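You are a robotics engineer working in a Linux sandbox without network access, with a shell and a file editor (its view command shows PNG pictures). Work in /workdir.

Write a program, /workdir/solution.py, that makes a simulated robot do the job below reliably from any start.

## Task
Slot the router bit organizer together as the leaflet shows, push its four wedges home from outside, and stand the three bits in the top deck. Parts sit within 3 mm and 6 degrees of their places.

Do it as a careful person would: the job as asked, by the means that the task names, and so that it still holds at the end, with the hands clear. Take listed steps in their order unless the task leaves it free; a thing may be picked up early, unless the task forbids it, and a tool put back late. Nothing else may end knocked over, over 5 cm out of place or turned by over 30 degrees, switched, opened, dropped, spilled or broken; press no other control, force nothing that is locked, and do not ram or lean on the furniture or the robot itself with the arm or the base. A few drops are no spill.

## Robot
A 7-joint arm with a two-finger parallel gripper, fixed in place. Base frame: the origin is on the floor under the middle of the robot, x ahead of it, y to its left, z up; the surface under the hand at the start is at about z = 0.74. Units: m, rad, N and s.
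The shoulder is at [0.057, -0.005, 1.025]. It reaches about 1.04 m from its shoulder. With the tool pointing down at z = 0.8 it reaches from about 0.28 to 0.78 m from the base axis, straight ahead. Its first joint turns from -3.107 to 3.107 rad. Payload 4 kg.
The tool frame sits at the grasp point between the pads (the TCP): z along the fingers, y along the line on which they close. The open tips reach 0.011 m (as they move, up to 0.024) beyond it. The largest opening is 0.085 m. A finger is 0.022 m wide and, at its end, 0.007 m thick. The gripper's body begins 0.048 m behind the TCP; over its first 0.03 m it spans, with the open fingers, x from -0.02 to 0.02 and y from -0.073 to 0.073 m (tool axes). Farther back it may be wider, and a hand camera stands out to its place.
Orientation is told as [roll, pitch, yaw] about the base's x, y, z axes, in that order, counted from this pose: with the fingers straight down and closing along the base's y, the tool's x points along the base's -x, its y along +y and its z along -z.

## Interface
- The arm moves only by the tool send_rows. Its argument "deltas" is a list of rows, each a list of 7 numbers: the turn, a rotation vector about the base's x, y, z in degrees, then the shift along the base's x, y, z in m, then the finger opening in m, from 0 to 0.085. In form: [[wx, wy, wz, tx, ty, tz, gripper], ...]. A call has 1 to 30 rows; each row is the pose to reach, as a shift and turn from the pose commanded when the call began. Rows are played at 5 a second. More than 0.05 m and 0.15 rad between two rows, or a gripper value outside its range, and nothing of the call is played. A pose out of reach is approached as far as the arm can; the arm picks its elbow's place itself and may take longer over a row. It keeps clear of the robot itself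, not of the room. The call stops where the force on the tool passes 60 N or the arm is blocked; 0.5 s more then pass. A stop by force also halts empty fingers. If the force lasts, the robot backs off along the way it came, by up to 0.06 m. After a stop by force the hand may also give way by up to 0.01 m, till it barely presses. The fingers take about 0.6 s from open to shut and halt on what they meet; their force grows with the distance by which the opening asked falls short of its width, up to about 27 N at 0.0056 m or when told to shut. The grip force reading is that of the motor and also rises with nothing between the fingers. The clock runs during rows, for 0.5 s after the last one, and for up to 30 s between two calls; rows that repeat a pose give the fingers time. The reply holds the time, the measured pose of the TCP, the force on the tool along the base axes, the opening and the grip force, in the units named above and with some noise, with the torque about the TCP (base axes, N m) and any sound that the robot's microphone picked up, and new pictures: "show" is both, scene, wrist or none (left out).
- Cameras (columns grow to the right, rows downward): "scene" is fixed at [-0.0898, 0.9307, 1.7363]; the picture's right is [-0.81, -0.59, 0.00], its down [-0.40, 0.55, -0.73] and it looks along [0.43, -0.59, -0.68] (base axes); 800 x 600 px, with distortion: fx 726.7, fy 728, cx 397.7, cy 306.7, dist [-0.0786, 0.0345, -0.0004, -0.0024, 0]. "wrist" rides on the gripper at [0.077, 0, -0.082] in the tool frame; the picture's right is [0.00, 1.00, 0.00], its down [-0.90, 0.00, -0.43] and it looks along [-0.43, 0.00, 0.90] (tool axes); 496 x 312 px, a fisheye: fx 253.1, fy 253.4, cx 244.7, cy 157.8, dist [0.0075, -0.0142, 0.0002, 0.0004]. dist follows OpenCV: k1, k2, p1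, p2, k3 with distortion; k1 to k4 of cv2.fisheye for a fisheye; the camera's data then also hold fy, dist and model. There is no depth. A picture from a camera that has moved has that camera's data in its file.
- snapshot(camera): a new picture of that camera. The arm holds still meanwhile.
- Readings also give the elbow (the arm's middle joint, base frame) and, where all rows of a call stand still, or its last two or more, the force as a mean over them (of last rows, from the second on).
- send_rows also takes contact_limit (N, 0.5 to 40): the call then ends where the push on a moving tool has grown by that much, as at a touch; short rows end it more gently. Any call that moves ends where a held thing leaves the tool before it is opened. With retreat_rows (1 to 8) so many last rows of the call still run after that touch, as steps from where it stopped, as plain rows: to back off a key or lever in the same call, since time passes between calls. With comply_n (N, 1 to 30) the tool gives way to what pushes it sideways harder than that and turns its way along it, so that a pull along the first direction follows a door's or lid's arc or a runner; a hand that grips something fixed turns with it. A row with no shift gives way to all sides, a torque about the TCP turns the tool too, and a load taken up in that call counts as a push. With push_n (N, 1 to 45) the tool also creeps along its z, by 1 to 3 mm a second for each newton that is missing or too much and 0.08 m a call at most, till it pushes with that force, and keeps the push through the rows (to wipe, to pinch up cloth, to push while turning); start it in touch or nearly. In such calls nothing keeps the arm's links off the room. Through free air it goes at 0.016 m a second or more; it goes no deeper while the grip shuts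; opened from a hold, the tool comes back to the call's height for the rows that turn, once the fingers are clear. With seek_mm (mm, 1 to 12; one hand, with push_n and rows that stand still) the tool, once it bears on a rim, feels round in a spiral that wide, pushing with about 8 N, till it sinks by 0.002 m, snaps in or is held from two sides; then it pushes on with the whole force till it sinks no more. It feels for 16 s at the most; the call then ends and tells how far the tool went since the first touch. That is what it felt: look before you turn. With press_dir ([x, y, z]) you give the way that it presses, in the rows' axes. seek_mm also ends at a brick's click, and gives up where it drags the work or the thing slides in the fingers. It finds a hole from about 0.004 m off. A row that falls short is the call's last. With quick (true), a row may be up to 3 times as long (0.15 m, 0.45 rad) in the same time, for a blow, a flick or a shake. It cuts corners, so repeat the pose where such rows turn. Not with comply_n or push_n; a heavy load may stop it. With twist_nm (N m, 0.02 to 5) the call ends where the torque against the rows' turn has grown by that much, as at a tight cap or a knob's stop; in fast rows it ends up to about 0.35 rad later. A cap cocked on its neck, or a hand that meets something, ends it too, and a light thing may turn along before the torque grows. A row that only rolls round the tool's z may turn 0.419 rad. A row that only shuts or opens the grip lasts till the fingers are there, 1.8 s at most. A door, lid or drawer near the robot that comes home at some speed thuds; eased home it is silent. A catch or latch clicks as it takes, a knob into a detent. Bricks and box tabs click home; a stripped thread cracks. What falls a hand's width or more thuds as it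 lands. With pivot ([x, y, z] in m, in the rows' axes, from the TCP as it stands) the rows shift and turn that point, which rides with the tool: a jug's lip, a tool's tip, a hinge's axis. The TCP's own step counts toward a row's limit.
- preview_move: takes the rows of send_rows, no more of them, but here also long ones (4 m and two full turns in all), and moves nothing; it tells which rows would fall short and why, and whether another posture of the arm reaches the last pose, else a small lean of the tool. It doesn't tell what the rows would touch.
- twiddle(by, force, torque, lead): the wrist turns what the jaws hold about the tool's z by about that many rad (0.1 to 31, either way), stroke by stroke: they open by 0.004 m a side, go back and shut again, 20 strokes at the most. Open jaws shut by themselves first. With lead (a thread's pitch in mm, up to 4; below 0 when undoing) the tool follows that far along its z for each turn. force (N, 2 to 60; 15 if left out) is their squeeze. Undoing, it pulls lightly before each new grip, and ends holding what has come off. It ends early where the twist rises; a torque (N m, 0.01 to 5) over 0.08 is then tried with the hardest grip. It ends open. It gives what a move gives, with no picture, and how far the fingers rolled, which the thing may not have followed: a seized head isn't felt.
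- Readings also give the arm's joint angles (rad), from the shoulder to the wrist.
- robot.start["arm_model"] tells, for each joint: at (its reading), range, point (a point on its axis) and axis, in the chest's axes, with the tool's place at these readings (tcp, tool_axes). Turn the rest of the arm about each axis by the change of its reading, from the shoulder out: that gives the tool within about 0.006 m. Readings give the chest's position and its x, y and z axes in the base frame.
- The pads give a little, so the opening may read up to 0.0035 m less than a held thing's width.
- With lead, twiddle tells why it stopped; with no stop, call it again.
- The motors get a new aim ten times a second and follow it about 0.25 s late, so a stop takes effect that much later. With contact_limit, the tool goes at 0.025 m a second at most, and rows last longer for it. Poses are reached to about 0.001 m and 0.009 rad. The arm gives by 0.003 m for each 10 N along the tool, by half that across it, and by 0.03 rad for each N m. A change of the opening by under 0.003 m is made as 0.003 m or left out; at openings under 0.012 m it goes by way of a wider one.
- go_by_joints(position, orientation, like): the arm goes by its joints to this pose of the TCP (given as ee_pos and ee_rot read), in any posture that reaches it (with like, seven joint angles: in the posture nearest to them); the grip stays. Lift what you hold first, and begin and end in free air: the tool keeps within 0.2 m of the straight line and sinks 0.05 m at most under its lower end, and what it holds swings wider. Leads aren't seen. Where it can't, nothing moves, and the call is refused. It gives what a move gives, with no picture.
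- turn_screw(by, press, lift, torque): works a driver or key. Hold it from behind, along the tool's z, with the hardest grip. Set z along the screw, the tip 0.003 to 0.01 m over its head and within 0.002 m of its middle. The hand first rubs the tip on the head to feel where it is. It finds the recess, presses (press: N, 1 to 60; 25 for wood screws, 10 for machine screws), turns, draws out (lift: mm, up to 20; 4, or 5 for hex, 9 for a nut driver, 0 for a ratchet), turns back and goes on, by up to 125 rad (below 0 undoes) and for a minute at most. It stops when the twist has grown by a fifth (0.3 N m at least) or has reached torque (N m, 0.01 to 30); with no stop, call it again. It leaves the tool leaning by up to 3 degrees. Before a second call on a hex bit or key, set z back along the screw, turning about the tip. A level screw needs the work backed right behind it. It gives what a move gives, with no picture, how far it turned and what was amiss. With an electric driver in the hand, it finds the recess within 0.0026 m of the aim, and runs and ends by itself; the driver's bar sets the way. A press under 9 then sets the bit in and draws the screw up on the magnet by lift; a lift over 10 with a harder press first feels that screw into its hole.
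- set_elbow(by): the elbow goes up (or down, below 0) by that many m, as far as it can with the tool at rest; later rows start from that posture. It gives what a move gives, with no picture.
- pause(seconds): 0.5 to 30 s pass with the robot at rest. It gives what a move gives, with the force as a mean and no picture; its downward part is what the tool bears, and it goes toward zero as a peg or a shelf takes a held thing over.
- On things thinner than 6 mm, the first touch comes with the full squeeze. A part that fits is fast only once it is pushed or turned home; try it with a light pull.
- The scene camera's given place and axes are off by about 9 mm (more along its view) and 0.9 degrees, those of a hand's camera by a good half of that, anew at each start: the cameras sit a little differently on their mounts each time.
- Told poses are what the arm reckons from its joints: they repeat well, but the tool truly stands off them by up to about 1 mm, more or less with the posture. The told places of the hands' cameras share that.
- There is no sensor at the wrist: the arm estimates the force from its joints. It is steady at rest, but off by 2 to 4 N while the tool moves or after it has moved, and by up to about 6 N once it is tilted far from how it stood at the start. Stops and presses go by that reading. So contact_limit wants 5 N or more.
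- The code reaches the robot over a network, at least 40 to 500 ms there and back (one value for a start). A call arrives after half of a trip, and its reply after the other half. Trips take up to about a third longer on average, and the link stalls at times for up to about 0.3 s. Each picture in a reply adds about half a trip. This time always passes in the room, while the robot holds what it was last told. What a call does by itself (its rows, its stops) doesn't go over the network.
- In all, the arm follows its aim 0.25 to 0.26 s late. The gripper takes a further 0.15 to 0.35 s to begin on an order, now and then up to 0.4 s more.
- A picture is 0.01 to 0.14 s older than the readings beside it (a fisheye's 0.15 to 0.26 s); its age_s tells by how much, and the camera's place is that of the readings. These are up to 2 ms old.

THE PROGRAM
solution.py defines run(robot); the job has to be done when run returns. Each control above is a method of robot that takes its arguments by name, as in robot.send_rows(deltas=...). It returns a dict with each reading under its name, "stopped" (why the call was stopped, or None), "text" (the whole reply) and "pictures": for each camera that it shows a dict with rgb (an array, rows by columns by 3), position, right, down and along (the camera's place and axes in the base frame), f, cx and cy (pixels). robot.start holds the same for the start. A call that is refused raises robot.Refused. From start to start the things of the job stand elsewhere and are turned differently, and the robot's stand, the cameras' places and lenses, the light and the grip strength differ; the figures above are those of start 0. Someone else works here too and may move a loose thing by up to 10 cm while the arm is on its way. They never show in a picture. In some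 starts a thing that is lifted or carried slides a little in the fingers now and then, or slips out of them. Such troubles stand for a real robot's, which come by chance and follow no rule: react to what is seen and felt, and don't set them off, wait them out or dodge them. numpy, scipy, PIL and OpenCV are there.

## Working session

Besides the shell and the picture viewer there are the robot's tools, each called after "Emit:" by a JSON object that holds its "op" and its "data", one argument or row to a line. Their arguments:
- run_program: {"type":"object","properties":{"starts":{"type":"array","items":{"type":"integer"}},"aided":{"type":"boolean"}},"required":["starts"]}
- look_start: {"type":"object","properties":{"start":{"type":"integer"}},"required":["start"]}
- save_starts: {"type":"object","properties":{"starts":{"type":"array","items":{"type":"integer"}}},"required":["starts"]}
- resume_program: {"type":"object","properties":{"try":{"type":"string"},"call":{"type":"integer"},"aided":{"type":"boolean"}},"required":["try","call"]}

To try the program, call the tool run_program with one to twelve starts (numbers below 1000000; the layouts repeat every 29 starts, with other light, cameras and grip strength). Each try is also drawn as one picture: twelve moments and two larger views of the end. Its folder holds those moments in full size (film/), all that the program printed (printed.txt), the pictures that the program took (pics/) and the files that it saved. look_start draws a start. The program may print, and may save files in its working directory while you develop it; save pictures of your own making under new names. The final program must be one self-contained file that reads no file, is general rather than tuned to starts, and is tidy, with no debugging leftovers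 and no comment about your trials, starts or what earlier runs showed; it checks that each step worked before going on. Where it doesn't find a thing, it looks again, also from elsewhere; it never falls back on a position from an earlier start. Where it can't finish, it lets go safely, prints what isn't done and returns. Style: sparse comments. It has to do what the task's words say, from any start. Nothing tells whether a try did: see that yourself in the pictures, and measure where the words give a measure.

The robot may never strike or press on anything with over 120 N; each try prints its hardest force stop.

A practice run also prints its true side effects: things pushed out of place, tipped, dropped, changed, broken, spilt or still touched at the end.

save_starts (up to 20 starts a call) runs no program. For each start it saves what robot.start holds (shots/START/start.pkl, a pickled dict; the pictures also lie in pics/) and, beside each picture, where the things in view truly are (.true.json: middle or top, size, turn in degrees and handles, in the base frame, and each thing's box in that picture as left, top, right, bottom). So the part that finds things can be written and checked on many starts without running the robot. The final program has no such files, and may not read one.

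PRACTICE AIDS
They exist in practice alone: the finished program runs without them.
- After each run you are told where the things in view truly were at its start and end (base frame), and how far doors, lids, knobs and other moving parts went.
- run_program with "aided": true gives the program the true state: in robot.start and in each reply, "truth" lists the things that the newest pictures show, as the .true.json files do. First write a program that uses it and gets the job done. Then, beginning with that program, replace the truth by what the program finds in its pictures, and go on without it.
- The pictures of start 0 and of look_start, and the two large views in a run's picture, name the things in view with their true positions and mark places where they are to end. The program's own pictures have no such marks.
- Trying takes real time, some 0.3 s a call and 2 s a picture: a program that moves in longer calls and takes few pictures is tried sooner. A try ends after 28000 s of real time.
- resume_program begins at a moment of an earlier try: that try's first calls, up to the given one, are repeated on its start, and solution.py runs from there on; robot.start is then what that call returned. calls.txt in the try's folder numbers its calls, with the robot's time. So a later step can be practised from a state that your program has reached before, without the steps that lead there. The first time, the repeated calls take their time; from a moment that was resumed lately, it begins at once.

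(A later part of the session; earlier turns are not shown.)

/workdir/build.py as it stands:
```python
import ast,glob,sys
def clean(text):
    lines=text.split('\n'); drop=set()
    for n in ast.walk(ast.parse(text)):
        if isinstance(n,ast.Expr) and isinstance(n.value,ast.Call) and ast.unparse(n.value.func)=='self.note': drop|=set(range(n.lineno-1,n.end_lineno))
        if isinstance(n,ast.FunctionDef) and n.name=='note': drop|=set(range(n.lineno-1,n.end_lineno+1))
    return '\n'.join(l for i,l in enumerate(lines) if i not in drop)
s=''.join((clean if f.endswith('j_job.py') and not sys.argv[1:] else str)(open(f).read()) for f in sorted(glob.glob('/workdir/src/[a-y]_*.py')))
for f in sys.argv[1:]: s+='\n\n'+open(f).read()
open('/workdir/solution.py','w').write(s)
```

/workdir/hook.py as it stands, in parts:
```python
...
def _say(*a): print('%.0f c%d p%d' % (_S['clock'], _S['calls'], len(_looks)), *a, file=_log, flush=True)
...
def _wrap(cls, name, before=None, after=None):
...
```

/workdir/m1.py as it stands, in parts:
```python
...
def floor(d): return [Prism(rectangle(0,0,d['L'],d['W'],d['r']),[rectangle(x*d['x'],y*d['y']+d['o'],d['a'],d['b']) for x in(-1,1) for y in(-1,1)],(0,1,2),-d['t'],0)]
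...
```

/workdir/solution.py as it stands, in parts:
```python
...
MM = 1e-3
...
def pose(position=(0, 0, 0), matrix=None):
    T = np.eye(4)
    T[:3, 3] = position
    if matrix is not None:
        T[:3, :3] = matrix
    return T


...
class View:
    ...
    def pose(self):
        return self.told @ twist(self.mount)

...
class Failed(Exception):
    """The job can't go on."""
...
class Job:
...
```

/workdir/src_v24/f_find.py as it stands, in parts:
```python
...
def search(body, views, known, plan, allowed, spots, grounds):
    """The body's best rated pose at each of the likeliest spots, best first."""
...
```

View /workdir/v/a.jpg

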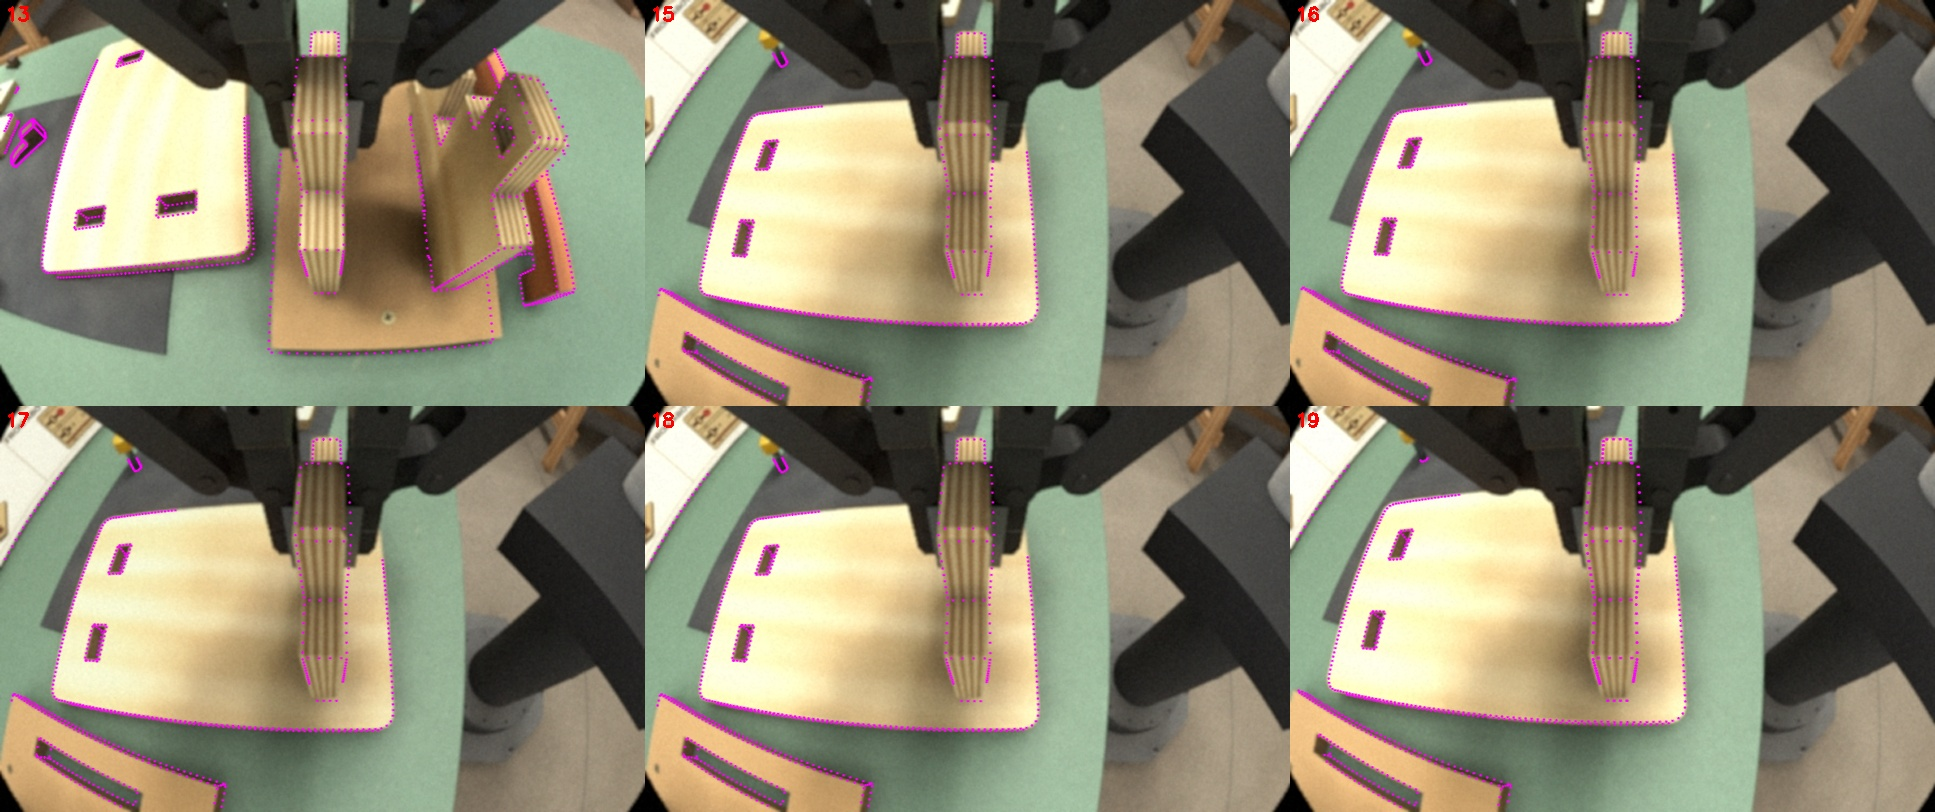

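```bash
cd /workdir && cat > np_.py <<'E'
import glob,re,collections,sys
n=collections.defaultdict(collections.Counter)
for f in sorted(glob.glob('runs/0[1-9]*/log.txt')):
    if not int(sys.argv[1])<=int(f.split('/')[1][:3])<=int(sys.argv[2]): continue
    cur=None
    for l in open(f):
        if ' take ' in l or 'FILL' in l or 'AUDIT' in l:
            if cur and cur[1]:
                n[cur[0]][len(cur[1])]+=1
                if len(cur[1])>3: print(f.split('/')[1],cur[0],cur[2],' '.join('%.0f'%float(x) for x in cur[1]),cur[3][-1:])
            cur=[l.split()[4],[],l.split()[2],[]] if ' take ' in l else None
        m=re.search(r'push short (\S+)',l)
        if m and cur: cur[1].append(m[1]); cur[3]=[]; fresh=True
        m=re.search(r'track True \[(.*?)\]',l)
        if m and cur and cur[1] and not cur[3]: cur[3].append(m[1])
for k in n: print(k,sorted(n[k].items()))
E
python np_.py 24 47
```

```text
024_start88 deck p130 25 25 23 23 25 22 22 22 ['-0.89  2.57  0.22  0.06  0.06  1.75']
024_start88 deck p145 35 34 33 31 ['-0.14  0.26 -0.17  0.07 -0.34  0.02']
024_start88 deck p179 5 -2 25 13 13 13 13 28 26 23 22 []
024_start89 cheek p18 11 11 11 1 ['-0.48 -1.11 -0.04 -0.2   0.03 -0.35']
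034_start139 rail p27 15 13 12 12 14 13 12 12 16 13 12 12 [' 2.5   0.14  0.39  0.46 -1.07 -0.93']
043_start171 deck p45 6 6 6 6 [' 0.4  -0.19 -0.08 -0.48 -0.13  0.09']
046_start191 wedge p59 14 12 12 12 [' 1.16  0.39  0.38 -0.15  0.29 -0.1 ']
047_start195 cheek p9 12 12 12 12 12 12 12 12 12 11 0 [' 2.07 -1.96  1.73 -0.13 -0.65 -0.03']
047_start195 cheek p21 12 12 12 12 1 [' 0.17 -0.23  0.03  0.01 -0.04 -0.25']
cheek [(1, 144), (2, 7), (3, 2), (4, 1), (5, 1), (11, 1)]
rail [(1, 77), (2, 2), (3, 1), (12, 1)]
deck [(1, 148), (2, 6), (3, 2), (4, 2), (8, 1), (11, 1)]
wedge [(1, 291), (2, 17), (3, 2), (4, 1)]
yellow [(1, 74), (2, 2), (3, 2)]
red [(1, 73), (2, 3)]
blue [(1, 76), (2, 2)]
```

```bash
cd /workdir && cat > inject3.py <<'E'
_K = {}
_goal_now = Job.goal_now
def _off_goal(j, goal):
    g = _goal_now(j, goal)
    if j.held and j.held.kind == 'cheek':
        if goal.slot.name not in _K:
            rng = np.random.default_rng(int(j.robot.start['ee_pos'][0] * 1e4) + len(goal.slot.name))
            _K[goal.slot.name] = rng.choice([-1, 1], 2) * rng.uniform([0.6, 1.0], [1.7, 3.0]); _say('  OFFSET', _K[goal.slot.name])
        g.pose = pose(j.floor.pose[:3, :2] @ _K[goal.slot.name] * MM) @ g.pose
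    return g
Job.goal_now = _off_goal
def _halt(j, slots):
    if slots[0].kind != 'cheek': raise Failed('test over')
_wrap(Job, 'fill', _halt)
E
python build.py hook.py inject3.py && python -c "import ast;ast.parse(open('solution.py').read())"
```

```text
(no output)
```

Emit:
{"op": "run_program", "data": {
  "starts": [186,187,190,192,193,194],
  "aided": true
}}

```text
start 186: the program ran to its end; ended at 151 s after 75 calls; force stops 0; side effects: none; picture: runs/048_start186/film.png
truly, at the start (base frame, m): organizer floor middle [0.535, 0.133, 0.748], turned -8.0 degrees; stepped cheek middle [0.491, 0.295, 0.798], turned -90.0 degrees; stepped cheek middle [0.491, 0.355, 0.798], turned -90.0 degrees; notched rail middle [0.417, 0.521, 0.758], turned 168.0 degrees; drilled deck middle [0.539, -0.424, 0.746], turned 104.0 degrees; locking wedge middle [0.339, -0.157, 0.75], turned -66.0 degrees; locking wedge middle [0.474, -0.043, 0.752], turned -171.0 degrees; drilled deck middle [0.411, -0.323, 0.746], turned -95.0 degrees; locking wedge middle [0.47, -0.137, 0.75], turned 78.0 degrees; locking wedge middle [0.506, -0.252, 0.75], turned -33.0 degrees; red router bit middle [0.515, -0.145, 0.762], turned -109.0 degrees; yellow router bit middle [0.571, -0.211, 0.765], turned -148.0 degrees; blue router bit middle [0.64, -0.114, 0.766], turned 161.0 degrees; leaflet middle [0.817, 0.098, 0.873], turned -87.0 degrees
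truly, at the end (base frame, m): organizer floor middle [0.534, 0.133, 0.748], turned -9.0 degrees; stepped cheek middle [0.459, 0.142, 0.799], turned -9.0 degrees; stepped cheek middle [0.607, 0.119, 0.798], turned -9.0 degrees; notched rail middle [0.417, 0.521, 0.758], turned 168.0 degrees; drilled deck middle [0.539, -0.424, 0.746], turned 104.0 degrees; locking wedge middle [0.339, -0.157, 0.75], turned -66.0 degrees; locking wedge middle [0.474, -0.043, 0.752], turned -171.0 degrees; drilled deck middle [0.411, -0.323, 0.746], turned -95.0 degrees; locking wedge middle [0.47, -0.137, 0.75], turned 78.0 degrees; locking wedge middle [0.506, -0.252, 0.75], turned -33.0 degrees; red router bit middle [0.515, -0.145, 0.762], turned -109.0 degrees; yellow router bit middle [0.571, -0.211, 0.765], turned -148.0 degrees; blue router bit middle [0.64, -0.114, 0.766], turned 161.0 degrees; leaflet middle [0.817, 0.098, 0.873], turned -87.0 degrees
Stopped: test over.
Not done: rail, lower deck, top deck, lower wedge of the left cheek, lower wedge of the right cheek, top wedge of the left cheek, top wedge of the right cheek, red bit, yellow bit, blue bit

start 187: the program ran to its end; ended at 153 s after 72 calls; force stops 0; side effects: none; picture: runs/048_start187/film.png
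truly, at the start (base frame, m): organizer floor middle [0.496, 0.107, 0.748], turned 9.0 degrees; stepped cheek middle [0.442, 0.295, 0.798], turned -90.0 degrees; stepped cheek middle [0.442, 0.355, 0.798], turned -90.0 degrees; notched rail middle [0.544, 0.54, 0.758], turned -162.0 degrees; drilled deck middle [0.31, -0.101, 0.746], turned -77.0 degrees; locking wedge middle [0.477, -0.04, 0.752], turned -76.0 degrees; locking wedge middle [0.664, -0.29, 0.75], turned 111.0 degrees; drilled deck middle [0.365, -0.4, 0.746], turned 28.0 degrees; locking wedge middle [0.67, -0.339, 0.75], turned 177.0 degrees; locking wedge middle [0.549, -0.114, 0.751], turned 38.0 degrees; red router bit middle [0.321, -0.289, 0.762], turned 111.0 degrees; yellow router bit middle [0.51, -0.241, 0.765], turned -152.0 degrees; blue router bit middle [0.564, -0.064, 0.766], turned 54.0 degrees
truly, at the end (base frame, m): organizer floor middle [0.498, 0.107, 0.748], turned 10.0 degrees; stepped cheek middle [0.573, 0.116, 0.798], turned 10.0 degrees; stepped cheek middle [0.425, 0.091, 0.799], turned 10.0 degrees; notched rail middle [0.544, 0.54, 0.758], turned -162.0 degrees; drilled deck middle [0.31, -0.101, 0.746], turned -77.0 degrees; locking wedge middle [0.477, -0.04, 0.752], turned -76.0 degrees; locking wedge middle [0.664, -0.29, 0.75], turned 111.0 degrees; drilled deck middle [0.365, -0.4, 0.746], turned 28.0 degrees; locking wedge middle [0.67, -0.339, 0.75], turned 177.0 degrees; locking wedge middle [0.549, -0.114, 0.751], turned 38.0 degrees; red router bit middle [0.321, -0.289, 0.762], turned 111.0 degrees; yellow router bit middle [0.51, -0.241, 0.765], turned -152.0 degrees; blue router bit middle [0.564, -0.064, 0.766], turned 54.0 degrees; leaflet middle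 [0.759, 0.03, 0.873], turned -87.0 degrees
Stopped: test over.
Not done: rail, lower deck, top deck, lower wedge of the left cheek, lower wedge of the right cheek, top wedge of the left cheek, top wedge of the right cheek, red bit, yellow bit, blue bit

start 190: the program ran to its end; ended at 829 s after 327 calls; force stops 0; side effects: none; picture: runs/048_start190/film.png
truly, at the start (base frame, m): organizer floor middle [0.421, -0.009, 0.748], turned -113.0 degrees; stepped cheek middle [0.441, 0.195, 0.798], turned -90.0 degrees; stepped cheek middle [0.441, 0.255, 0.798], turned -90.0 degrees; notched rail middle [0.44, 0.339, 0.758], turned -13.0 degrees; drilled deck middle [0.303, -0.353, 0.746], turned 97.0 degrees; locking wedge middle [0.568, -0.052, 0.75], turned 94.0 degrees; locking wedge middle [0.529, -0.228, 0.75], turned 21.0 degrees; drilled deck middle [0.422, -0.388, 0.746], turned -90.0 degrees; locking wedge middle [0.506, -0.341, 0.75], turned 76.0 degrees; locking wedge middle [0.579, -0.474, 0.75], turned -58.0 degrees; red router bit middle [0.417, -0.183, 0.764], turned -178.0 degrees; yellow router bit middle [0.74, -0.335, 0.765], turned 157.0 degrees; blue router bit middle [0.471, -0.183, 0.768], turned 144.0 degrees
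truly, at the end (base frame, m): organizer floor middle [0.42, -0.008, 0.748], turned -113.0 degrees; stepped cheek middle [0.388, -0.076, 0.799], turned -113.0 degrees; stepped cheek middle [0.446, 0.062, 0.799], turned -113.0 degrees; notched rail middle [0.44, 0.339, 0.758], turned -13.0 degrees; drilled deck middle [0.303, -0.353, 0.746], turned 97.0 degrees; locking wedge middle [0.568, -0.052, 0.75], turned 94.0 degrees; locking wedge middle [0.529, -0.228, 0.75], turned 21.0 degrees; drilled deck middle [0.422, -0.388, 0.746], turned -90.0 degrees; locking wedge middle [0.506, -0.341, 0.75], turned 76.0 degrees; locking wedge middle [0.579, -0.474, 0.75], turned -58.0 degrees; red router bit middle [0.417, -0.183, 0.764], turned -178.0 degrees; yellow router bit middle [0.74, -0.335, 0.765], turned 157.0 degrees; blue router bit middle [0.471, -0.183, 0.768], turned 144.0 degrees; leaflet middle [0.759, -0.023, 0.873], turned -76.0 degrees
Stopped: test over.
Not done: rail, lower deck, top deck, lower wedge of the left cheek, lower wedge of the right cheek, top wedge of the left cheek, top wedge of the right cheek, red bit, yellow bit, blue bit

start 192: the program ran to its end; ended at 183 s after 73 calls; force stops 0; side effects: none; picture: runs/048_start192/film.png
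truly, at the start (base frame, m): organizer floor middle [0.404, 0.045, 0.748], turned -89.0 degrees; stepped cheek middle [0.441, 0.195, 0.798], turned -90.0 degrees; stepped cheek middle [0.441, 0.255, 0.798], turned -90.0 degrees; notched rail middle [0.477, 0.307, 0.758], turned -175.0 degrees; drilled deck middle [0.361, -0.388, 0.746], turned 20.0 degrees; locking wedge middle [0.542, -0.172, 0.752], turned 130.0 degrees; locking wedge middle [0.476, -0.288, 0.75], turned -128.0 degrees; drilled deck middle [0.518, -0.483, 0.746], turned 90.0 degrees; locking wedge middle [0.345, -0.284, 0.75], turned 172.0 degrees; locking wedge middle [0.484, -0.137, 0.752], turned 6.0 degrees; red router bit middle [0.63, -0.436, 0.762], turned 26.0 degrees; yellow router bit middle [0.366, -0.15, 0.767], turned 16.0 degrees; blue router bit middle [0.688, -0.369, 0.766], turned -162.0 degrees; leaflet middle [0.731, -0.054, 0.873], turned -90.0 degrees
truly, at the end (base frame, m): organizer floor middle [0.404, 0.046, 0.748], turned -90.0 degrees; stepped cheek middle [0.4, 0.121, 0.798], turned -90.0 degrees; stepped cheek middle [0.4, -0.029, 0.799], turned -89.0 degrees; notched rail middle [0.477, 0.307, 0.758], turned -175.0 degrees; drilled deck middle [0.361, -0.388, 0.746], turned 20.0 degrees; locking wedge middle [0.542, -0.172, 0.752], turned 130.0 degrees; locking wedge middle [0.476, -0.288, 0.75], turned -128.0 degrees; drilled deck middle [0.518, -0.483, 0.746], turned 90.0 degrees; locking wedge middle [0.345, -0.284, 0.75], turned 172.0 degrees; locking wedge middle [0.484, -0.137, 0.752], turned 6.0 degrees; red router bit middle [0.63, -0.436, 0.762], turned 26.0 degrees; yellow router bit middle [0.366, -0.15, 0.767], turned 16.0 degrees; blue router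 bit middle [0.688, -0.369, 0.766], turned -162.0 degrees; leaflet middle [0.731, -0.054, 0.873], turned -90.0 degrees
Stopped: test over.
Not done: rail, lower deck, top deck, lower wedge of the left cheek, lower wedge of the right cheek, top wedge of the left cheek, top wedge of the right cheek, red bit, yellow bit, blue bit

start 193: the program ran to its end; ended at 2200 s after 845 calls; force stops 0; side effects: none; picture: runs/048_start193/film.png
truly, at the start (base frame, m): organizer floor middle [0.286, 0.402, 0.748], turned -129.0 degrees; stepped cheek middle [0.174, 0.591, 0.798], turned -45.0 degrees; stepped cheek middle [0.132, 0.634, 0.798], turned -45.0 degrees; notched rail middle [0.084, 0.752, 0.758], turned -114.0 degrees; drilled deck middle [0.431, 0.137, 0.746], turned -52.0 degrees; locking wedge middle [0.501, 0.316, 0.751], turned 133.0 degrees; locking wedge middle [0.537, 0.153, 0.75], turned -91.0 degrees; drilled deck middle [0.689, 0.159, 0.746], turned 31.0 degrees; locking wedge middle [0.552, 0.239, 0.75], turned -43.0 degrees; locking wedge middle [0.493, 0.378, 0.752], turned -32.0 degrees; red router bit middle [0.415, 0.538, 0.762], turned 119.0 degrees; yellow router bit middle [0.489, 0.24, 0.765], turned -18.0 degrees; blue router bit middle [0.585, 0.052, 0.766], turned -145.0 degrees
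truly, at the end (base frame, m): organizer floor middle [0.287, 0.401, 0.748], turned -129.0 degrees; stepped cheek middle [0.243, 0.34, 0.798], turned 51.0 degrees; stepped cheek middle [0.337, 0.457, 0.799], turned 52.0 degrees; notched rail middle [0.084, 0.752, 0.758], turned -114.0 degrees; drilled deck middle [0.431, 0.137, 0.746], turned -52.0 degrees; locking wedge middle [0.501, 0.316, 0.751], turned 133.0 degrees; locking wedge middle [0.537, 0.153, 0.75], turned -91.0 degrees; drilled deck middle [0.689, 0.159, 0.746], turned 31.0 degrees; locking wedge middle [0.552, 0.239, 0.75], turned -43.0 degrees; locking wedge middle [0.493, 0.378, 0.752], turned -32.0 degrees; red router bit middle [0.415, 0.538, 0.762], turned 119.0 degrees; yellow router bit middle [0.489, 0.24, 0.765], turned -18.0 degrees; blue router bit middle [0.585, 0.052, 0.766], turned -145.0 degrees; leaflet middle [0.618, 0.609, 0.873], turned -38.0 degrees
Stopped: test over.
Not done: rail, lower deck, top deck, lower wedge of the left cheek, lower wedge of the right cheek, top wedge of the left cheek, top wedge of the right cheek, red bit, yellow bit, blue bit

start 194: the program ran to its end; ended at 260 s after 94 calls; force stops 0; side effects: none; picture: runs/048_start194/film.png
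truly, at the start (base frame, m): organizer floor middle [0.33, 0.5, 0.748], turned 136.0 degrees; stepped cheek middle [0.174, 0.591, 0.798], turned -45.0 degrees; stepped cheek middle [0.132, 0.634, 0.798], turned -45.0 degrees; notched rail middle [0.072, 0.797, 0.758], turned -92.0 degrees; drilled deck middle [0.433, 0.122, 0.746], turned -43.0 degrees; locking wedge middle [0.67, 0.372, 0.75], turned 94.0 degrees; locking wedge middle [0.237, 0.299, 0.75], turned -28.0 degrees; drilled deck middle [0.51, 0.27, 0.747], turned 166.0 degrees; locking wedge middle [0.721, 0.318, 0.75], turned -87.0 degrees; locking wedge middle [0.61, 0.076, 0.75], turned 18.0 degrees; red router bit middle [0.706, 0.468, 0.762], turned -162.0 degrees; yellow router bit middle [0.657, 0.207, 0.765], turned 114.0 degrees; blue router bit middle [0.558, 0.125, 0.766], turned 49.0 degrees
truly, at the end (base frame, m): organizer floor middle [0.326, 0.502, 0.748], turned 136.0 degrees; stepped cheek middle [0.27, 0.552, 0.799], turned -44.0 degrees; stepped cheek middle [0.377, 0.447, 0.799], turned -44.0 degrees; notched rail middle [0.072, 0.797, 0.758], turned -92.0 degrees; drilled deck middle [0.433, 0.122, 0.746], turned -43.0 degrees; locking wedge middle [0.67, 0.372, 0.75], turned 94.0 degrees; locking wedge middle [0.237, 0.299, 0.75], turned -28.0 degrees; drilled deck middle [0.51, 0.27, 0.747], turned 166.0 degrees; locking wedge middle [0.721, 0.318, 0.75], turned -87.0 degrees; locking wedge middle [0.61, 0.076, 0.75], turned 18.0 degrees; red router bit middle [0.706, 0.468, 0.762], turned -162.0 degrees; yellow router bit middle [0.657, 0.207, 0.765], turned 114.0 degrees; blue router bit middle [0.558, 0.125, 0.766], turned 49.0 degrees; leaflet middle [0.534, 0.666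, 0.873], turned -39.0 degrees
Stopped: test over.
Not done: rail, lower deck, top deck, lower wedge of the left cheek, lower wedge of the right cheek, top wedge of the left cheek, top wedge of the right cheek, red bit, yellow bit, blue bit
```

```bash
cd /workdir && ls && grep -n "rims\|(11, EX" src/*.py | head -30
```

```text
au.py
bt.py
bt2.py
bt3.py
build.py
ca.py
cal0.npy
cal0.py
cal0b.npy
cb.py
cb0.pkl
cb1.pkl
cg.py
chk.py
colours.pkl
cr.py
crops.py
dev.py
dims.py
dims2.py
dr.py
dr2.py
e.py
e1.py
e2.py
e3.py
e4.py
e5.py
ed.py
ev.py
ev2.sh
ex2.py
ex3.py
ex4.py
fails.pkl
fe.py
fm.py
geo.py
gs.py
hb.py
hb2.py
held.py
hook.py
inject.py
inject2.py
inject3.py
k0.py
lg.sh
m1.py
maps.py
mont.py
nc.py
np_.py
o1.txt
o2.txt
o3.txt
o4.txt
p1.py
p2.py
p3.py
p4.py
p5.py
p6.py
pics
pl.py
pl2.py
pl3.py
pl4.py
probe.py
pz.py
q1.py
q2.py
q3.py
q4.py
q5.py
q6.py
q7.py
r1.py
raw.py
red.pkl
res.py
resume_state.py
rf.py
rt.py
runs
rv.py
sb.py
sg.sh
sheet.py
shots
show.py
sk.py
sm.py
sm2.py
solution.py
solution_v20.py
solution_v23.py
src
src_v13
src_v14
src_v15
src_v16
src_v17
src_v18
src_v19
src_v20
src_v21
src_v22
src_v23
src_v24
start0
sv.py
t1.py
t2.py
t3.py
t4.py
t5.py
t6.py
tk.py
tr.py
tw.py
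v
w176.py
w176b.py
wh.npy
wh.py
wh2.py
wl.py
zs.py
src/e_parts.py:58:    `rims` tells how far short of its place the part can be caught, and how it must then be swayed (x, y, yaw).
src/e_parts.py:61:    def __init__(self, name, kind, position, rims, parents=(), yaw=0.0, way=-EZ, seat=0.0, left=0.0):
src/e_parts.py:64:        self.rims = [(depth * MM, np.array(axes)) for depth, *axes in rims]
src/e_parts.py:65:        self.way, self.travel, self.seat = np.array(way, float), self.rims[0][0], seat * MM
src/e_parts.py:71:    cheeks = [Slot(f'{side} cheek', 'cheek', (x, 0, 0), [(11, EX)])
src/j_job.py:566:        for depth, axes in goal.slot.rims if self.held.kind in ('rail', 'deck') else []:
src/j_job.py:585:        axes = next((axes for depth, axes in goal.slot.rims[::-1] if short < depth + 3 * MM), goal.slot.rims[0][1])
```

```bash
cd /workdir && cat src/e_parts.py | sed -n 1,260p
```

```text
# ---------------------------------------------------------------- the kit (mm)

TABLE = 0.74
CHEEK_X, RAIL_Y = 75.0, -52.75
POSTS = [(-28.4, 36.0), (31.0, 70.0)]


def peg(middle, width, foot, end):
    """Outline of a chamfered tenon or post, from its foot round its end and back."""
    side = np.sign(end - foot)
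    half = [(width / 2, foot), (width / 2, end - 2 * side), (width / 2 - 2, end)]
    return [(middle + side * y, z) for y, z in half] + [(middle - side * y, z) for y, z in half[::-1]]


def notch(middle, edge, depth):
    side = np.sign(edge - depth)
    return [(middle + side * y, z) for y, z in [(6.5, edge), (6.5, depth), (-6.5, depth), (-6.5, edge)]]


SHANK = Turned([(0, 0), (4, 0), (4, 28), (0, 28)])
SHAPES = {
    'floor': [Prism(rectangle(0, 0, 218, 148, 8),
                    [rectangle(x, y, 13, 25) for x in (-CHEEK_X, CHEEK_X) for y in (-32, 32)], (0, 1, 2), -12, 0)],
    'cheek': [Prism([(-69.5, 0), *peg(-32, 24, 0, -11), *peg(32, 24, 0, -11), (61.5, 0), (61.5, 70),
                     *peg(31, 26, 70, 100), (1.6, 70), (1.6, 36), *peg(-28.4, 26, 36, 66), *notch(RAIL_Y, 36, 18),
                     (-69.5, 36)], [rectangle(y, z + 16.2, 13, 9.8) for y, z in POSTS], (1, 2, 0), -6, 6)],
    'rail': [Prism([(-100, 0), *notch(-CHEEK_X, 0, 17.5), *notch(CHEEK_X, 0, 17.5), (100, 0), (100, 35), (-100, 35)],
                   [], (0, 2, 1), -6, 6)],
    'deck': [Prism(rectangle(0, 0, 208, 46, 5), [rectangle(x, 0, 13, 27) for x in (-CHEEK_X, CHEEK_X)]
                   + [circle(x, 0, 4.5) for x in (-42, 0, 42)], (0, 1, 2), 0, 12)],
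    'wedge': [Prism([(-21.6, 0), (21.6, 0), (21.6, 20), (4.3, 20), (4.3, 8.8), (-8, 8.7), (-21.6, 5.8)],
                    [], (0, 2, 1), -5.8, 5.8, spacing=2)],
    'red bit': [SHANK, Turned([(0, 27.8), (12.5, 27.8), (12.5, 44), (0, 44)])],
    'yellow bit': [SHANK, Turned([(0, 27.5), (9.4, 27.5), (9.4, 40.4), (1, 50), (0, 50)])],
    'blue bit': [SHANK, Turned([(0, 27.5), (7.9, 27.5), (7.9, 44), (7.3, 46.8), (5.6, 49.4), (3, 51), (0, 51.6)])],
    'rack': [Prism(rectangle(0, 0, 110, 181), [rectangle(x, 0, 14, 90) for x in (-30, 30)],
                   (0, 1, 2), 0, 14, spacing=4)],
    'block': [Prism(rectangle(0, 0, 166, 32), [], (0, 1, 2), 0, 30, spacing=4)],
    'leaflet': [Prism([(-96, 2), (54, 2), (54, 264)], [], (1, 2, 0), -210, 210, spacing=8)],
}


def part(kind, T=None, least=SURE):
    return Body(kind, SHAPES[kind], T, least)


BITS = ['red bit', 'yellow bit', 'blue bit']
HALF_TURNS = [np.eye(4), turn(EZ, np.pi)]
SYMMETRIES = {'rail': HALF_TURNS, 'deck': HALF_TURNS + [T @ shift(z=12 * MM) @ turn(EX, np.pi) for T in HALF_TURNS],
              **{bit: [turn(EZ, a * DEG) for a in range(0, 360, 15)] for bit in BITS}}


class Slot:
    """A part's place on the floor plate, the way it goes in and the parts it bears on.

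    `rims` tells how far short of its place the part can be caught, and how it must then be swayed (x, y, yaw).
    """

    def __init__(self, name, kind, position, rims, parents=(), yaw=0.0, way=-EZ, seat=0.0, left=0.0):
        self.name, self.kind, self.parents = name, kind, parents
        self.place = flat(*np.array(position) * MM, yaw)
        self.rims = [(depth * MM, np.array(axes)) for depth, *axes in rims]
        self.way, self.travel, self.seat = np.array(way, float), self.rims[0][0], seat * MM
        self.left, self.body = left * MM, None


def leaflet_steps():
    """The slots in the leaflet's order; those of one step may go in any order."""
    cheeks = [Slot(f'{side} cheek', 'cheek', (x, 0, 0), [(11, EX)])
              for side, x in (('left', -CHEEK_X), ('right', CHEEK_X))]
    rail = Slot('rail', 'rail', (0, RAIL_Y, 0.5), [(35.5, EX), (18, EY, 11 * EZ)], cheeks)
    levels = list(zip(('lower', 'top'), POSTS))
    decks = [Slot(f'{level} deck', 'deck', (0, y, z), [(30, EX)], cheeks) for level, (y, z) in levels]
    wedges = [[Slot(f'{level} wedge of the {cheek.name}', 'wedge', (side * (CHEEK_X + 2), y, z + 12), [(26, EY)],
                    [cheek], yaw=(side < 0) * np.pi, way=-side * EX, left=15) for cheek, side in zip(cheeks, (-1, 1))]
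              for level, (y, z) in levels]
    bits = [Slot(kind, kind, (x, POSTS[1][0], POSTS[1][1] + 12 - 28), [(28, EX, EY), (6, EX)], decks[1:], seat=28)
            for kind, x in zip(BITS, (-42, 0, 42))]
    return [cheeks, [rail], decks[:1], decks[1:], *wedges, bits]
```

```bash
cd /workdir && sed -n 470,760p src/j_job.py
```

```text
    def let_go(self, opening):
        self.check_hold()
        self.loose.append(self.held)
        self.held = None
        self.back_out(opening)

    def stops(self, body, others, rest):
        """Goals that set the body down on bare bench, in all headings, near it and within easy reach."""
        plan = self.plan
        cloud = np.vstack([other.cloud[::3, :2] for other in others])
        free = self.bare & self.area & (cKDTree(cloud).query(plan.xy, distance_upper_bound=0.005)[0] > 0.005)
        space = (ndimage.distance_transform_edt(free) * plan.cell).astype(np.float32)
        way = (np.linalg.norm(plan.xy - body.middle[:2], axis=-1)
               + 3 * np.maximum(np.abs(np.linalg.norm(plan.xy, axis=-1) - 0.55) - 0.07, 0))
        for yaw in np.arange(8) * np.pi / 4:
            there = body.at(turn(EZ, yaw) @ rest)
            footprint = plan.stencil(there.cloud[:, :2] - there.middle[:2], body.radius) > 0
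            clear = cv2.erode(space, footprint.astype(np.uint8))
            cost = np.where(clear > 0.008, way + 12 * np.maximum(0.045 - clear, 0), np.inf)
            for _ in range(3):
                if cost.min() < np.inf:
                    spot = plan.xy.reshape(-1, 2)[cost.argmin()]
                    cost[np.linalg.norm(plan.xy - spot, axis=-1) < 0.1] = np.inf
                    yield Goal(pose(np.r_[spot - there.middle[:2], TABLE - there.cloud[:, 2].min()]) @ there.pose)

    def rack_stops(self, body, others):
        """Goals that stand the rail across the empty rack, where a finger has room below its notch."""
        box = np.array([[body.low, body.high]])
        return [Goal(T, seat=-14 * MM) for rack in others if rack.kind == 'rack' and rack.pose[2, 2] > 0.9
                for y, yaw in itertools.product((-0.06, 0, 0.06), np.arange(8) * np.pi / 4)
                for T in [rack.pose @ flat(0, y, 14 * MM, yaw)] if abs(np.sin(yaw)) < 0.9
                and Room([other for other in others if other is not rack]).gap(T, box, 0.01) > 0.006]

    def set_down(self, goal, opening):
        body = self.held
        self.travel(goal.before(0.035) @ inverse(self.seat))
        self.watch_hold(self.look())
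        if self.arm.glide(goal.before(0.012) @ inverse(self.seat), 0.005, contact_limit=8):
            self.arm.glide(goal.before(-0.0015) @ inverse(self.seat), 0.002, contact_limit=7)
        self.let_go(opening)
        body.pose = shift(z=max(0, TABLE - body.cloud[:, 2].min())) @ body.pose
        level_spin(body)
        if body.radius > 0.05 and np.abs(body.pose[2, :3]).max() < 0.95:
            self.refind(body)

    def park(self, origin, opening):
        """Put the held part back, or else down in the same way where the hand can get to as it holds it now."""
        room, rest = Room(self.bodies), pose((0, 0, 0), origin.pose[:3, :3])
        for goal in itertools.chain([origin], self.stops(self.held, self.bodies, rest), [origin]):
            poses = [goal.before(height) @ inverse(self.seat) for height in (0, 0.035)]
            if reach_cost(poses) < 1.5 and room.hand_gap(poses, opening) > 0.5 * MM:
                break
        self.set_down(goal, opening)

    # ------------------------------------------------------------ fitting a part

    def goal_now(self, goal):
        return min(slot_goals(goal.slot, self.frame(goal.slot)), key=lambda g: apart(g.pose, goal.pose)[1])

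    def sight(self, goal, pushed):
        """Look at the held part and its slot; the goal as it stands now, or None if the part isn't made out."""
        for attempt in range(3):
            view = self.look()
            if not self.watch_hold(view, pushed or attempt > 0):
                self.arm.nudge(-0.012 * goal.way, 0.005)
            elif self.track([view], goal.slot.parents, pushed):
                return self.goal_now(goal)
            else:
                self.arm.nudge(-goal.way * max(0, goal.travel + 0.012 - self.shortfall(goal)), 0.005)
                self.relocate()
                self.bring(self.goal_now(goal))
        return None

    def bring(self, goal):
        self.travel(shift(z=0.02) @ goal.before(0.012) @ inverse(self.seat))

    def shortfall(self, goal):
        self.check_hold()
        return (goal.pose[:3, 3] - self.held.pose[:3, 3]) @ goal.way

    def swaying(self, poses, axes, width):
        """The poses with a swing or a spiral added, across the floor plate's axes, that ends in the middle."""
        count, R = len(poses), self.floor.pose[:3, :3]
        phase = np.arange(1, count + 1)[:, None] * np.pi / 3 + [0, QUARTER][:len(axes)]
        size = width * np.minimum(np.linspace(0.5, 1.2, count), np.arange(count)[::-1] / 2)[:, None]
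        return [pose(T[:3, 3] + R @ [x, y, 0], rotation(EZ * yaw) @ T[:3, :3])
                for T, (x, y, yaw) in zip(poses, size * np.sin(phase) @ axes)]

    def push(self, goal, start):
        """Push on from the start pose till the part is stopped or a little past its goal.

        A long part would only turn in the fingers if one end caught, so it sways as it passes each rim.
        """
        short = (goal.pose - start @ self.seat)[:3, 3] @ goal.way
        poses = [start] * 2
        for depth, axes in goal.slot.rims if self.held.kind in ('rail', 'deck') else []:
            if short > depth + 3 * MM:
                steps = np.linspace(1.5, -4, 20)[:, None] * MM + depth
                zone = self.swaying([pose(move) @ start for move in (short - steps) * goal.way], axes, 1.3 * MM)
                poses += between(poses[-1], zone[0], 0.003) + zone[1:]
        if self.held.kind == 'red bit' and short > 20 * MM:
            # Its head only just clears a wedge's tip, so its shank is slid down the far side of the hole.
            poses += between(start, pose(goal.way * (short - 16 * MM)) @ start, 0.003)
            start = pose(self.floor.pose[:3, 0] * MM) @ start
            poses += between(poses[-1], pose(goal.way * (short - 10 * MM)) @ start, 0.003)
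        end = pose(goal.way * (short + 3 * MM - goal.slot.left)) @ start
        self.arm.follow(poses + between(poses[-1], end, 0.003) + [end], contact_limit=10)
        self.note('push', short=self.shortfall(goal), off=self.floor.pose[:3, :3].T @ (self.held.pose - goal.pose)[:3, 3],
                      rot=rotvec(inverse(goal.pose) @ self.held.pose) / DEG / 1e3)
        return self.shortfall(goal)

    def wiggle(self, goal, width):
        """Bear lightly on the rim that has caught the part, and feel from side to side."""
        short = self.shortfall(goal)
        axes = next((axes for depth, axes in goal.slot.rims[::-1] if short < depth + 3 * MM), goal.slot.rims[0][1])
        poses = [pose(depth * MM * goal.way) @ self.arm.aim for depth in np.linspace(-0.5, 2.1, 29)]
        self.arm.follow(self.swaying(poses, axes, width))
        self.check_hold()

    def reseat(self, rise):
        """Take the held part to be so much higher than it seemed."""
        self.seat = inverse(self.arm.pose) @ shift(z=rise) @ self.held.pose

    def insert(self, goal):
        """Bring the held part to its slot and push it in; False if it won't go.

        A wedge that is held too high catches on its post; one that hangs too low is felt on the deck.
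        """
        arm, left, wedge = self.arm, goal.slot.left, self.held.kind == 'wedge'
        pushed = tried = False
        self.bring(goal)
        for attempt in range(10):
            tried = tried or pushed
            goal = self.sight(goal, tried)
            if not goal:
                return False
            astray, short = goal.miss(self.held)
            self.note('miss', astray=astray, short=short)
            deep = short < left + min(8 * MM, 0.4 * (goal.travel - left))
            if pushed and deep and astray < 3 * MM + self.held.radius / 25:
                return True
            if pushed and wedge:
                self.reseat(2 * MM)
            hover = goal.before(0.004) @ inverse(self.seat)
            distance, angle = apart(arm.pose, hover)
            pushed = distance < 3 * MM and angle < DEG
            if pushed:
                short, width = self.push(goal, hover), 1.4 * MM
                while short > left + 3 * MM and width < 3 * MM:
                    self.wiggle(goal, width)
                    before, short = short, self.push(goal, arm.aim)
                    width += 0.7 * MM * (before - short < 4 * MM)
            else:
                arm.glide(hover, 0.004, contact_limit=8)
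                sag = self.shortfall(Goal(goal.pose))
                if wedge and self.shortfall(goal) > goal.travel and 2 * MM < sag < 12 * MM:
                    self.note('SAG', sag=sag)
                    self.reseat(-sag)
            self.check_hold()
        return False

    def inspect(self, body, goal, opening):
        """Measure a part that has just been let go in its slot; a wedge is measured as it is pushed home."""
        if goal.slot.left:
            return
        views = [self.look()]
        if self.stand_off(backed(self.arm.aim, -BACK), opening, ASIDE):
            views.append(self.look())
        self.track(views, goal.slot.parents)
        body.pose = self.goal_now(goal).pose
        self.verify(body, views)

    def verify(self, body, views):
        """Refine a part in its slot; a bit must show clearly, since one that lies across its hole looks much alike."""
        if not self.confirm(body, views, recent=len(views), least=0.57 if body.kind in BITS else 0.27):
            self.refind(body)

    def pinch_home(self, slot, body, short):
        """Push a wedge in from outside, with the other finger behind its post; how far short it then is."""
        arm, width = self.arm, PINCHED + short
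        body.pose = self.frame(slot) @ slot.place @ shift(short)
        span = Body('wedge and post', [block((22 - width / MM, 22), (-6, 6), (0, 20))], body.pose)
        grips = either_way([(22 - width / 2 / MM, 0, 15)], EX, width / MM, 0, 4)
        grasp = plan_grasp(span, [Goal(body.pose)], self.bodies, grips=grips)
        if not (grasp and self.travel(backed(body.pose @ grasp.seat, BACK), grasp.opening)):
            return short
        self.track([self.look()], slot.parents)
        home = self.frame(slot) @ slot.place
        if self.reach_in(home @ shift(short) @ grasp.seat, grasp.opening):
            gaps = np.repeat(np.linspace(short, 0, int(short / 0.004) + 1), 2)
            arm.follow([home @ shift((short + gap) / 2) @ grasp.seat for gap in gaps], gaps + PINCHED + 3 * MM)
            arm.glide(home @ shift(short / 2) @ grasp.seat)
            arm.fingers(0)
            short = arm.opening - PINCHED
        self.note('pinch', opening=arm.opening)
        self.back_out(max(arm.opening, PINCHED) + 0.012)
        body.pose = home @ shift(short)
        return short

    def adopt(self, slots):
        """Count a part that is in one of the slots as built, a wedge once it is home; False if there's none."""
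        for slot, body in itertools.product(slots, self.loose):
            if body.kind == slot.kind:
                astray, short = min(goal.miss(body) for goal in slot_goals(slot, self.frame(slot)))
                if self.engaged(slot, body) and slot.left:
                    short = self.pinch_home(slot, body, max(short, 0))
                    if short < -2 * MM:
                        self.refind(body)
                elif abs(short) > 3 * MM or astray > (4 if body.kind in BITS else 3) * MM:
                    continue
                self.note('adopt', slot.name, astray=astray, short=short)
                if abs(short) < (2 if slot.left else 3) * MM:
                    self.loose.remove(body)
                    body.pose, slot.body = self.frame(slot) @ slot.place, body
                return True
        return False

    def engaged(self, slot, body):
        """Whether a body is at least part of the way into a slot, going by its middle alone."""
        offset = apply(self.frame(slot) @ slot.place, (body.low + body.high) / 2) - body.middle
        way = self.floor.pose[:3, :3] @ slot.way
        return np.linalg.norm(np.cross(offset, way)) < 9 * MM and -6 * MM < offset @ way < slot.travel - 2 * MM

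    def plan_way(self, body, goals, others, limit, halts):
        """The first grasp of a way to a goal on which the body is set down so many times, or None.

        It is stood upright at the last halt and laid down at the one before; an earlier one only moves it.
        """
        if not halts:
            return plan_grasp(body, goals, others + [body], min(limit, 25))
        best, as_is = None, [pose((0, 0, 0), body.pose[:3, :3])]
        for rest in (STANDINGS.get(body.kind, [UPRIGHT]), LAYINGS.get(body.kind, ON_SIDES[:1]), as_is)[halts - 1]:
            stops = list(self.stops(body, others, rest))
            stops += self.rack_stops(body, others) if halts == 1 and body.kind == 'rail' else []
            for attempt in range(8):
                grasp = plan_grasp(body, stops, others + [body], limit - REGRIP * halts ** 2)
                if not grasp:
                    break
                T = grasp.goal.pose
                stops = [stop for stop in stops
                         if apart(stop.pose, T)[1] > 0.1 or halts == 1 and stop is not grasp.goal]
                if halts == 1 and body.kind == 'deck':
                    T = flat(*T[:2, 3], TABLE, heading(T))
                onward = self.plan_way(body.at(T), goals, others, limit - REGRIP - grasp.cost, halts - 1)
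                if onward:
                    grasp.cost += REGRIP + onward.cost
                    best, limit = grasp, grasp.cost - halts ** 2
        return best

    def wanted(self, slots):
        """The loose parts for these slots, or just a large one that lies against the organizer."""
        bodies = [body for body in self.loose if body.kind in [slot.kind for slot in slots]]
        organizer = cKDTree(np.vstack([body.cloud for body in self.built]))
        return [body for body in bodies if body.radius > 0.05 and body.cloud[:, 2].max() > TABLE + 0.02
                and organizer.query(body.cloud)[0].min() < 4 * MM] or bodies

    def choose(self, slots):
        """The body and grasp that serve one of the slots best; a fallen part comes first, as it may be in the way."""
        goals = {body: [goal for slot in slots if slot.kind == body.kind for goal in slot_goals(slot, self.frame(slot))]
                 for body in self.wanted(slots)}
        for bodies in ([body for body in goals if body is self.fallen], goals):
            best, limit = None, 70
            for halts, worth in enumerate((0, 5, 12, 69)):
                for body in bodies:
                    grasp = limit > worth and self.plan_way(body, goals[body], self.besides(body), limit, halts)
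                    if grasp:
                        best, limit = (body, grasp), grasp.cost
            if best:
                return best
        return self.hindrance(goals)

    def hindrance(self, goals):
        """A loose part that keeps the hand from a wanted one, and the grasp that sets it aside."""
        for body, other in itertools.product(goals, self.loose):
            if other is body or not body.doubts or cKDTree(other.cloud).query(body.cloud)[0].min() > 0.09:
                continue
            stops = [stop for stop in self.stops(other, self.besides(other), pose((0, 0, 0), other.pose[:3, :3]))
                     if np.linalg.norm(other.at(stop.pose).middle - body.middle) > 0.1 + other.radius]
            grasp = plan_grasp(other, stops, self.bodies)
            if grasp and any(self.plan_way(body, goals[body], self.besides(body, other), 70, n) for n in range(4)):
                return other, grasp
        return None, None

    def free_up(self, slots):
        """Look again at a part for which there's no grasp; if it still has none, push it into the open."""
        for body in self.wanted(slots):
            if body.doubts < 6:
                body.doubts += 1
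                shove = body.doubts > 1 and plan_shove(body, self.bodies, self.plan.inland(self.area))
                if shove and self.travel(backed(shove[0], BACK), 0):
```

```bash
cd /workdir && cat inject3.py; cat build.py; cat chk.py; cat np_.py
```

```text
_K = {}
_goal_now = Job.goal_now
def _off_goal(j, goal):
    g = _goal_now(j, goal)
    if j.held and j.held.kind == 'cheek':
        if goal.slot.name not in _K:
            rng = np.random.default_rng(int(j.robot.start['ee_pos'][0] * 1e4) + len(goal.slot.name))
            _K[goal.slot.name] = rng.choice([-1, 1], 2) * rng.uniform([0.6, 1.0], [1.7, 3.0]); _say('  OFFSET', _K[goal.slot.name])
        g.pose = pose(j.floor.pose[:3, :2] @ _K[goal.slot.name] * MM) @ g.pose
    return g
Job.goal_now = _off_goal
def _halt(j, slots):
    if slots[0].kind != 'cheek': raise Failed('test over')
_wrap(Job, 'fill', _halt)
import ast,glob,sys
def clean(text):
    lines=text.split('\n'); drop=set()
    for n in ast.walk(ast.parse(text)):
        if isinstance(n,ast.Expr) and isinstance(n.value,ast.Call) and ast.unparse(n.value.func)=='self.note': drop|=set(range(n.lineno-1,n.end_lineno))
        if isinstance(n,ast.FunctionDef) and n.name=='note': drop|=set(range(n.lineno-1,n.end_lineno+1))
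    return '\n'.join(l for i,l in enumerate(lines) if i not in drop)
s=''.join((clean if f.endswith('j_job.py') and not sys.argv[1:] else str)(open(f).read()) for f in sorted(glob.glob('/workdir/src/[a-y]_*.py')))
for f in sys.argv[1:]: s+='\n\n'+open(f).read()
open('/workdir/solution.py','w').write(s)
import sys,numpy as np
# order: floor, cheek, cheek, rail, deck, wedge, wedge, deck, wedge, wedge, red, yellow, blue (x y z yaw, mm/deg)
N=dict(c=[(s*75,-4,798) for s in(-1,1)],r=[(0,-52.75,772)],d=[(0,-28.4,796),(0,31,830)],w=[(s*77,y,z) for s in(-1,1) for y,z in((-28.4,812),(31,846))],R=[(-42,31,830)],Y=[(0,31,833)],B=[(42,31,834)])
for line in sys.stdin:
    name,rest=line.split(':'); P=np.array([[float(v) for v in p.split()] for p in rest.split(';')]); f=P[0]; best=None
    for h in(0,180):
        a=np.radians(f[3]+h); R=np.array([[np.cos(a),np.sin(a)],[-np.sin(a),np.cos(a)]])
        e=[min(np.linalg.norm(np.r_[R@(p[:2]-f[:2]),p[2]]-n) for n in N[k]) for k,p in zip('ccrdwwdwwRYB',P[1:])]
        if best is None or max(e)<max(best): best=e
    print(name,'worst mm %.1f'%max(best),'worst deg',np.abs((P[1:10,3]-f[3]+90)%180-90).max())
import glob,re,collections,sys
n=collections.defaultdict(collections.Counter)
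for f in sorted(glob.glob('runs/0[1-9]*/log.txt')):
    if not int(sys.argv[1])<=int(f.split('/')[1][:3])<=int(sys.argv[2]): continue
    cur=None
    for l in open(f):
        if ' take ' in l or 'FILL' in l or 'AUDIT' in l:
            if cur and cur[1]:
                n[cur[0]][len(cur[1])]+=1
                if len(cur[1])>3: print(f.split('/')[1],cur[0],cur[2],' '.join('%.0f'%float(x) for x in cur[1]),cur[3][-1:])
            cur=[l.split()[4],[],l.split()[2],[]] if ' take ' in l else None
        m=re.search(r'push short (\S+)',l)
        if m and cur: cur[1].append(m[1]); cur[3]=[]; fresh=True
        m=re.search(r'track True \[(.*?)\]',l)
        if m and cur and cur[1] and not cur[3]: cur[3].append(m[1])
for k in n: print(k,sorted(n[k].items()))
```

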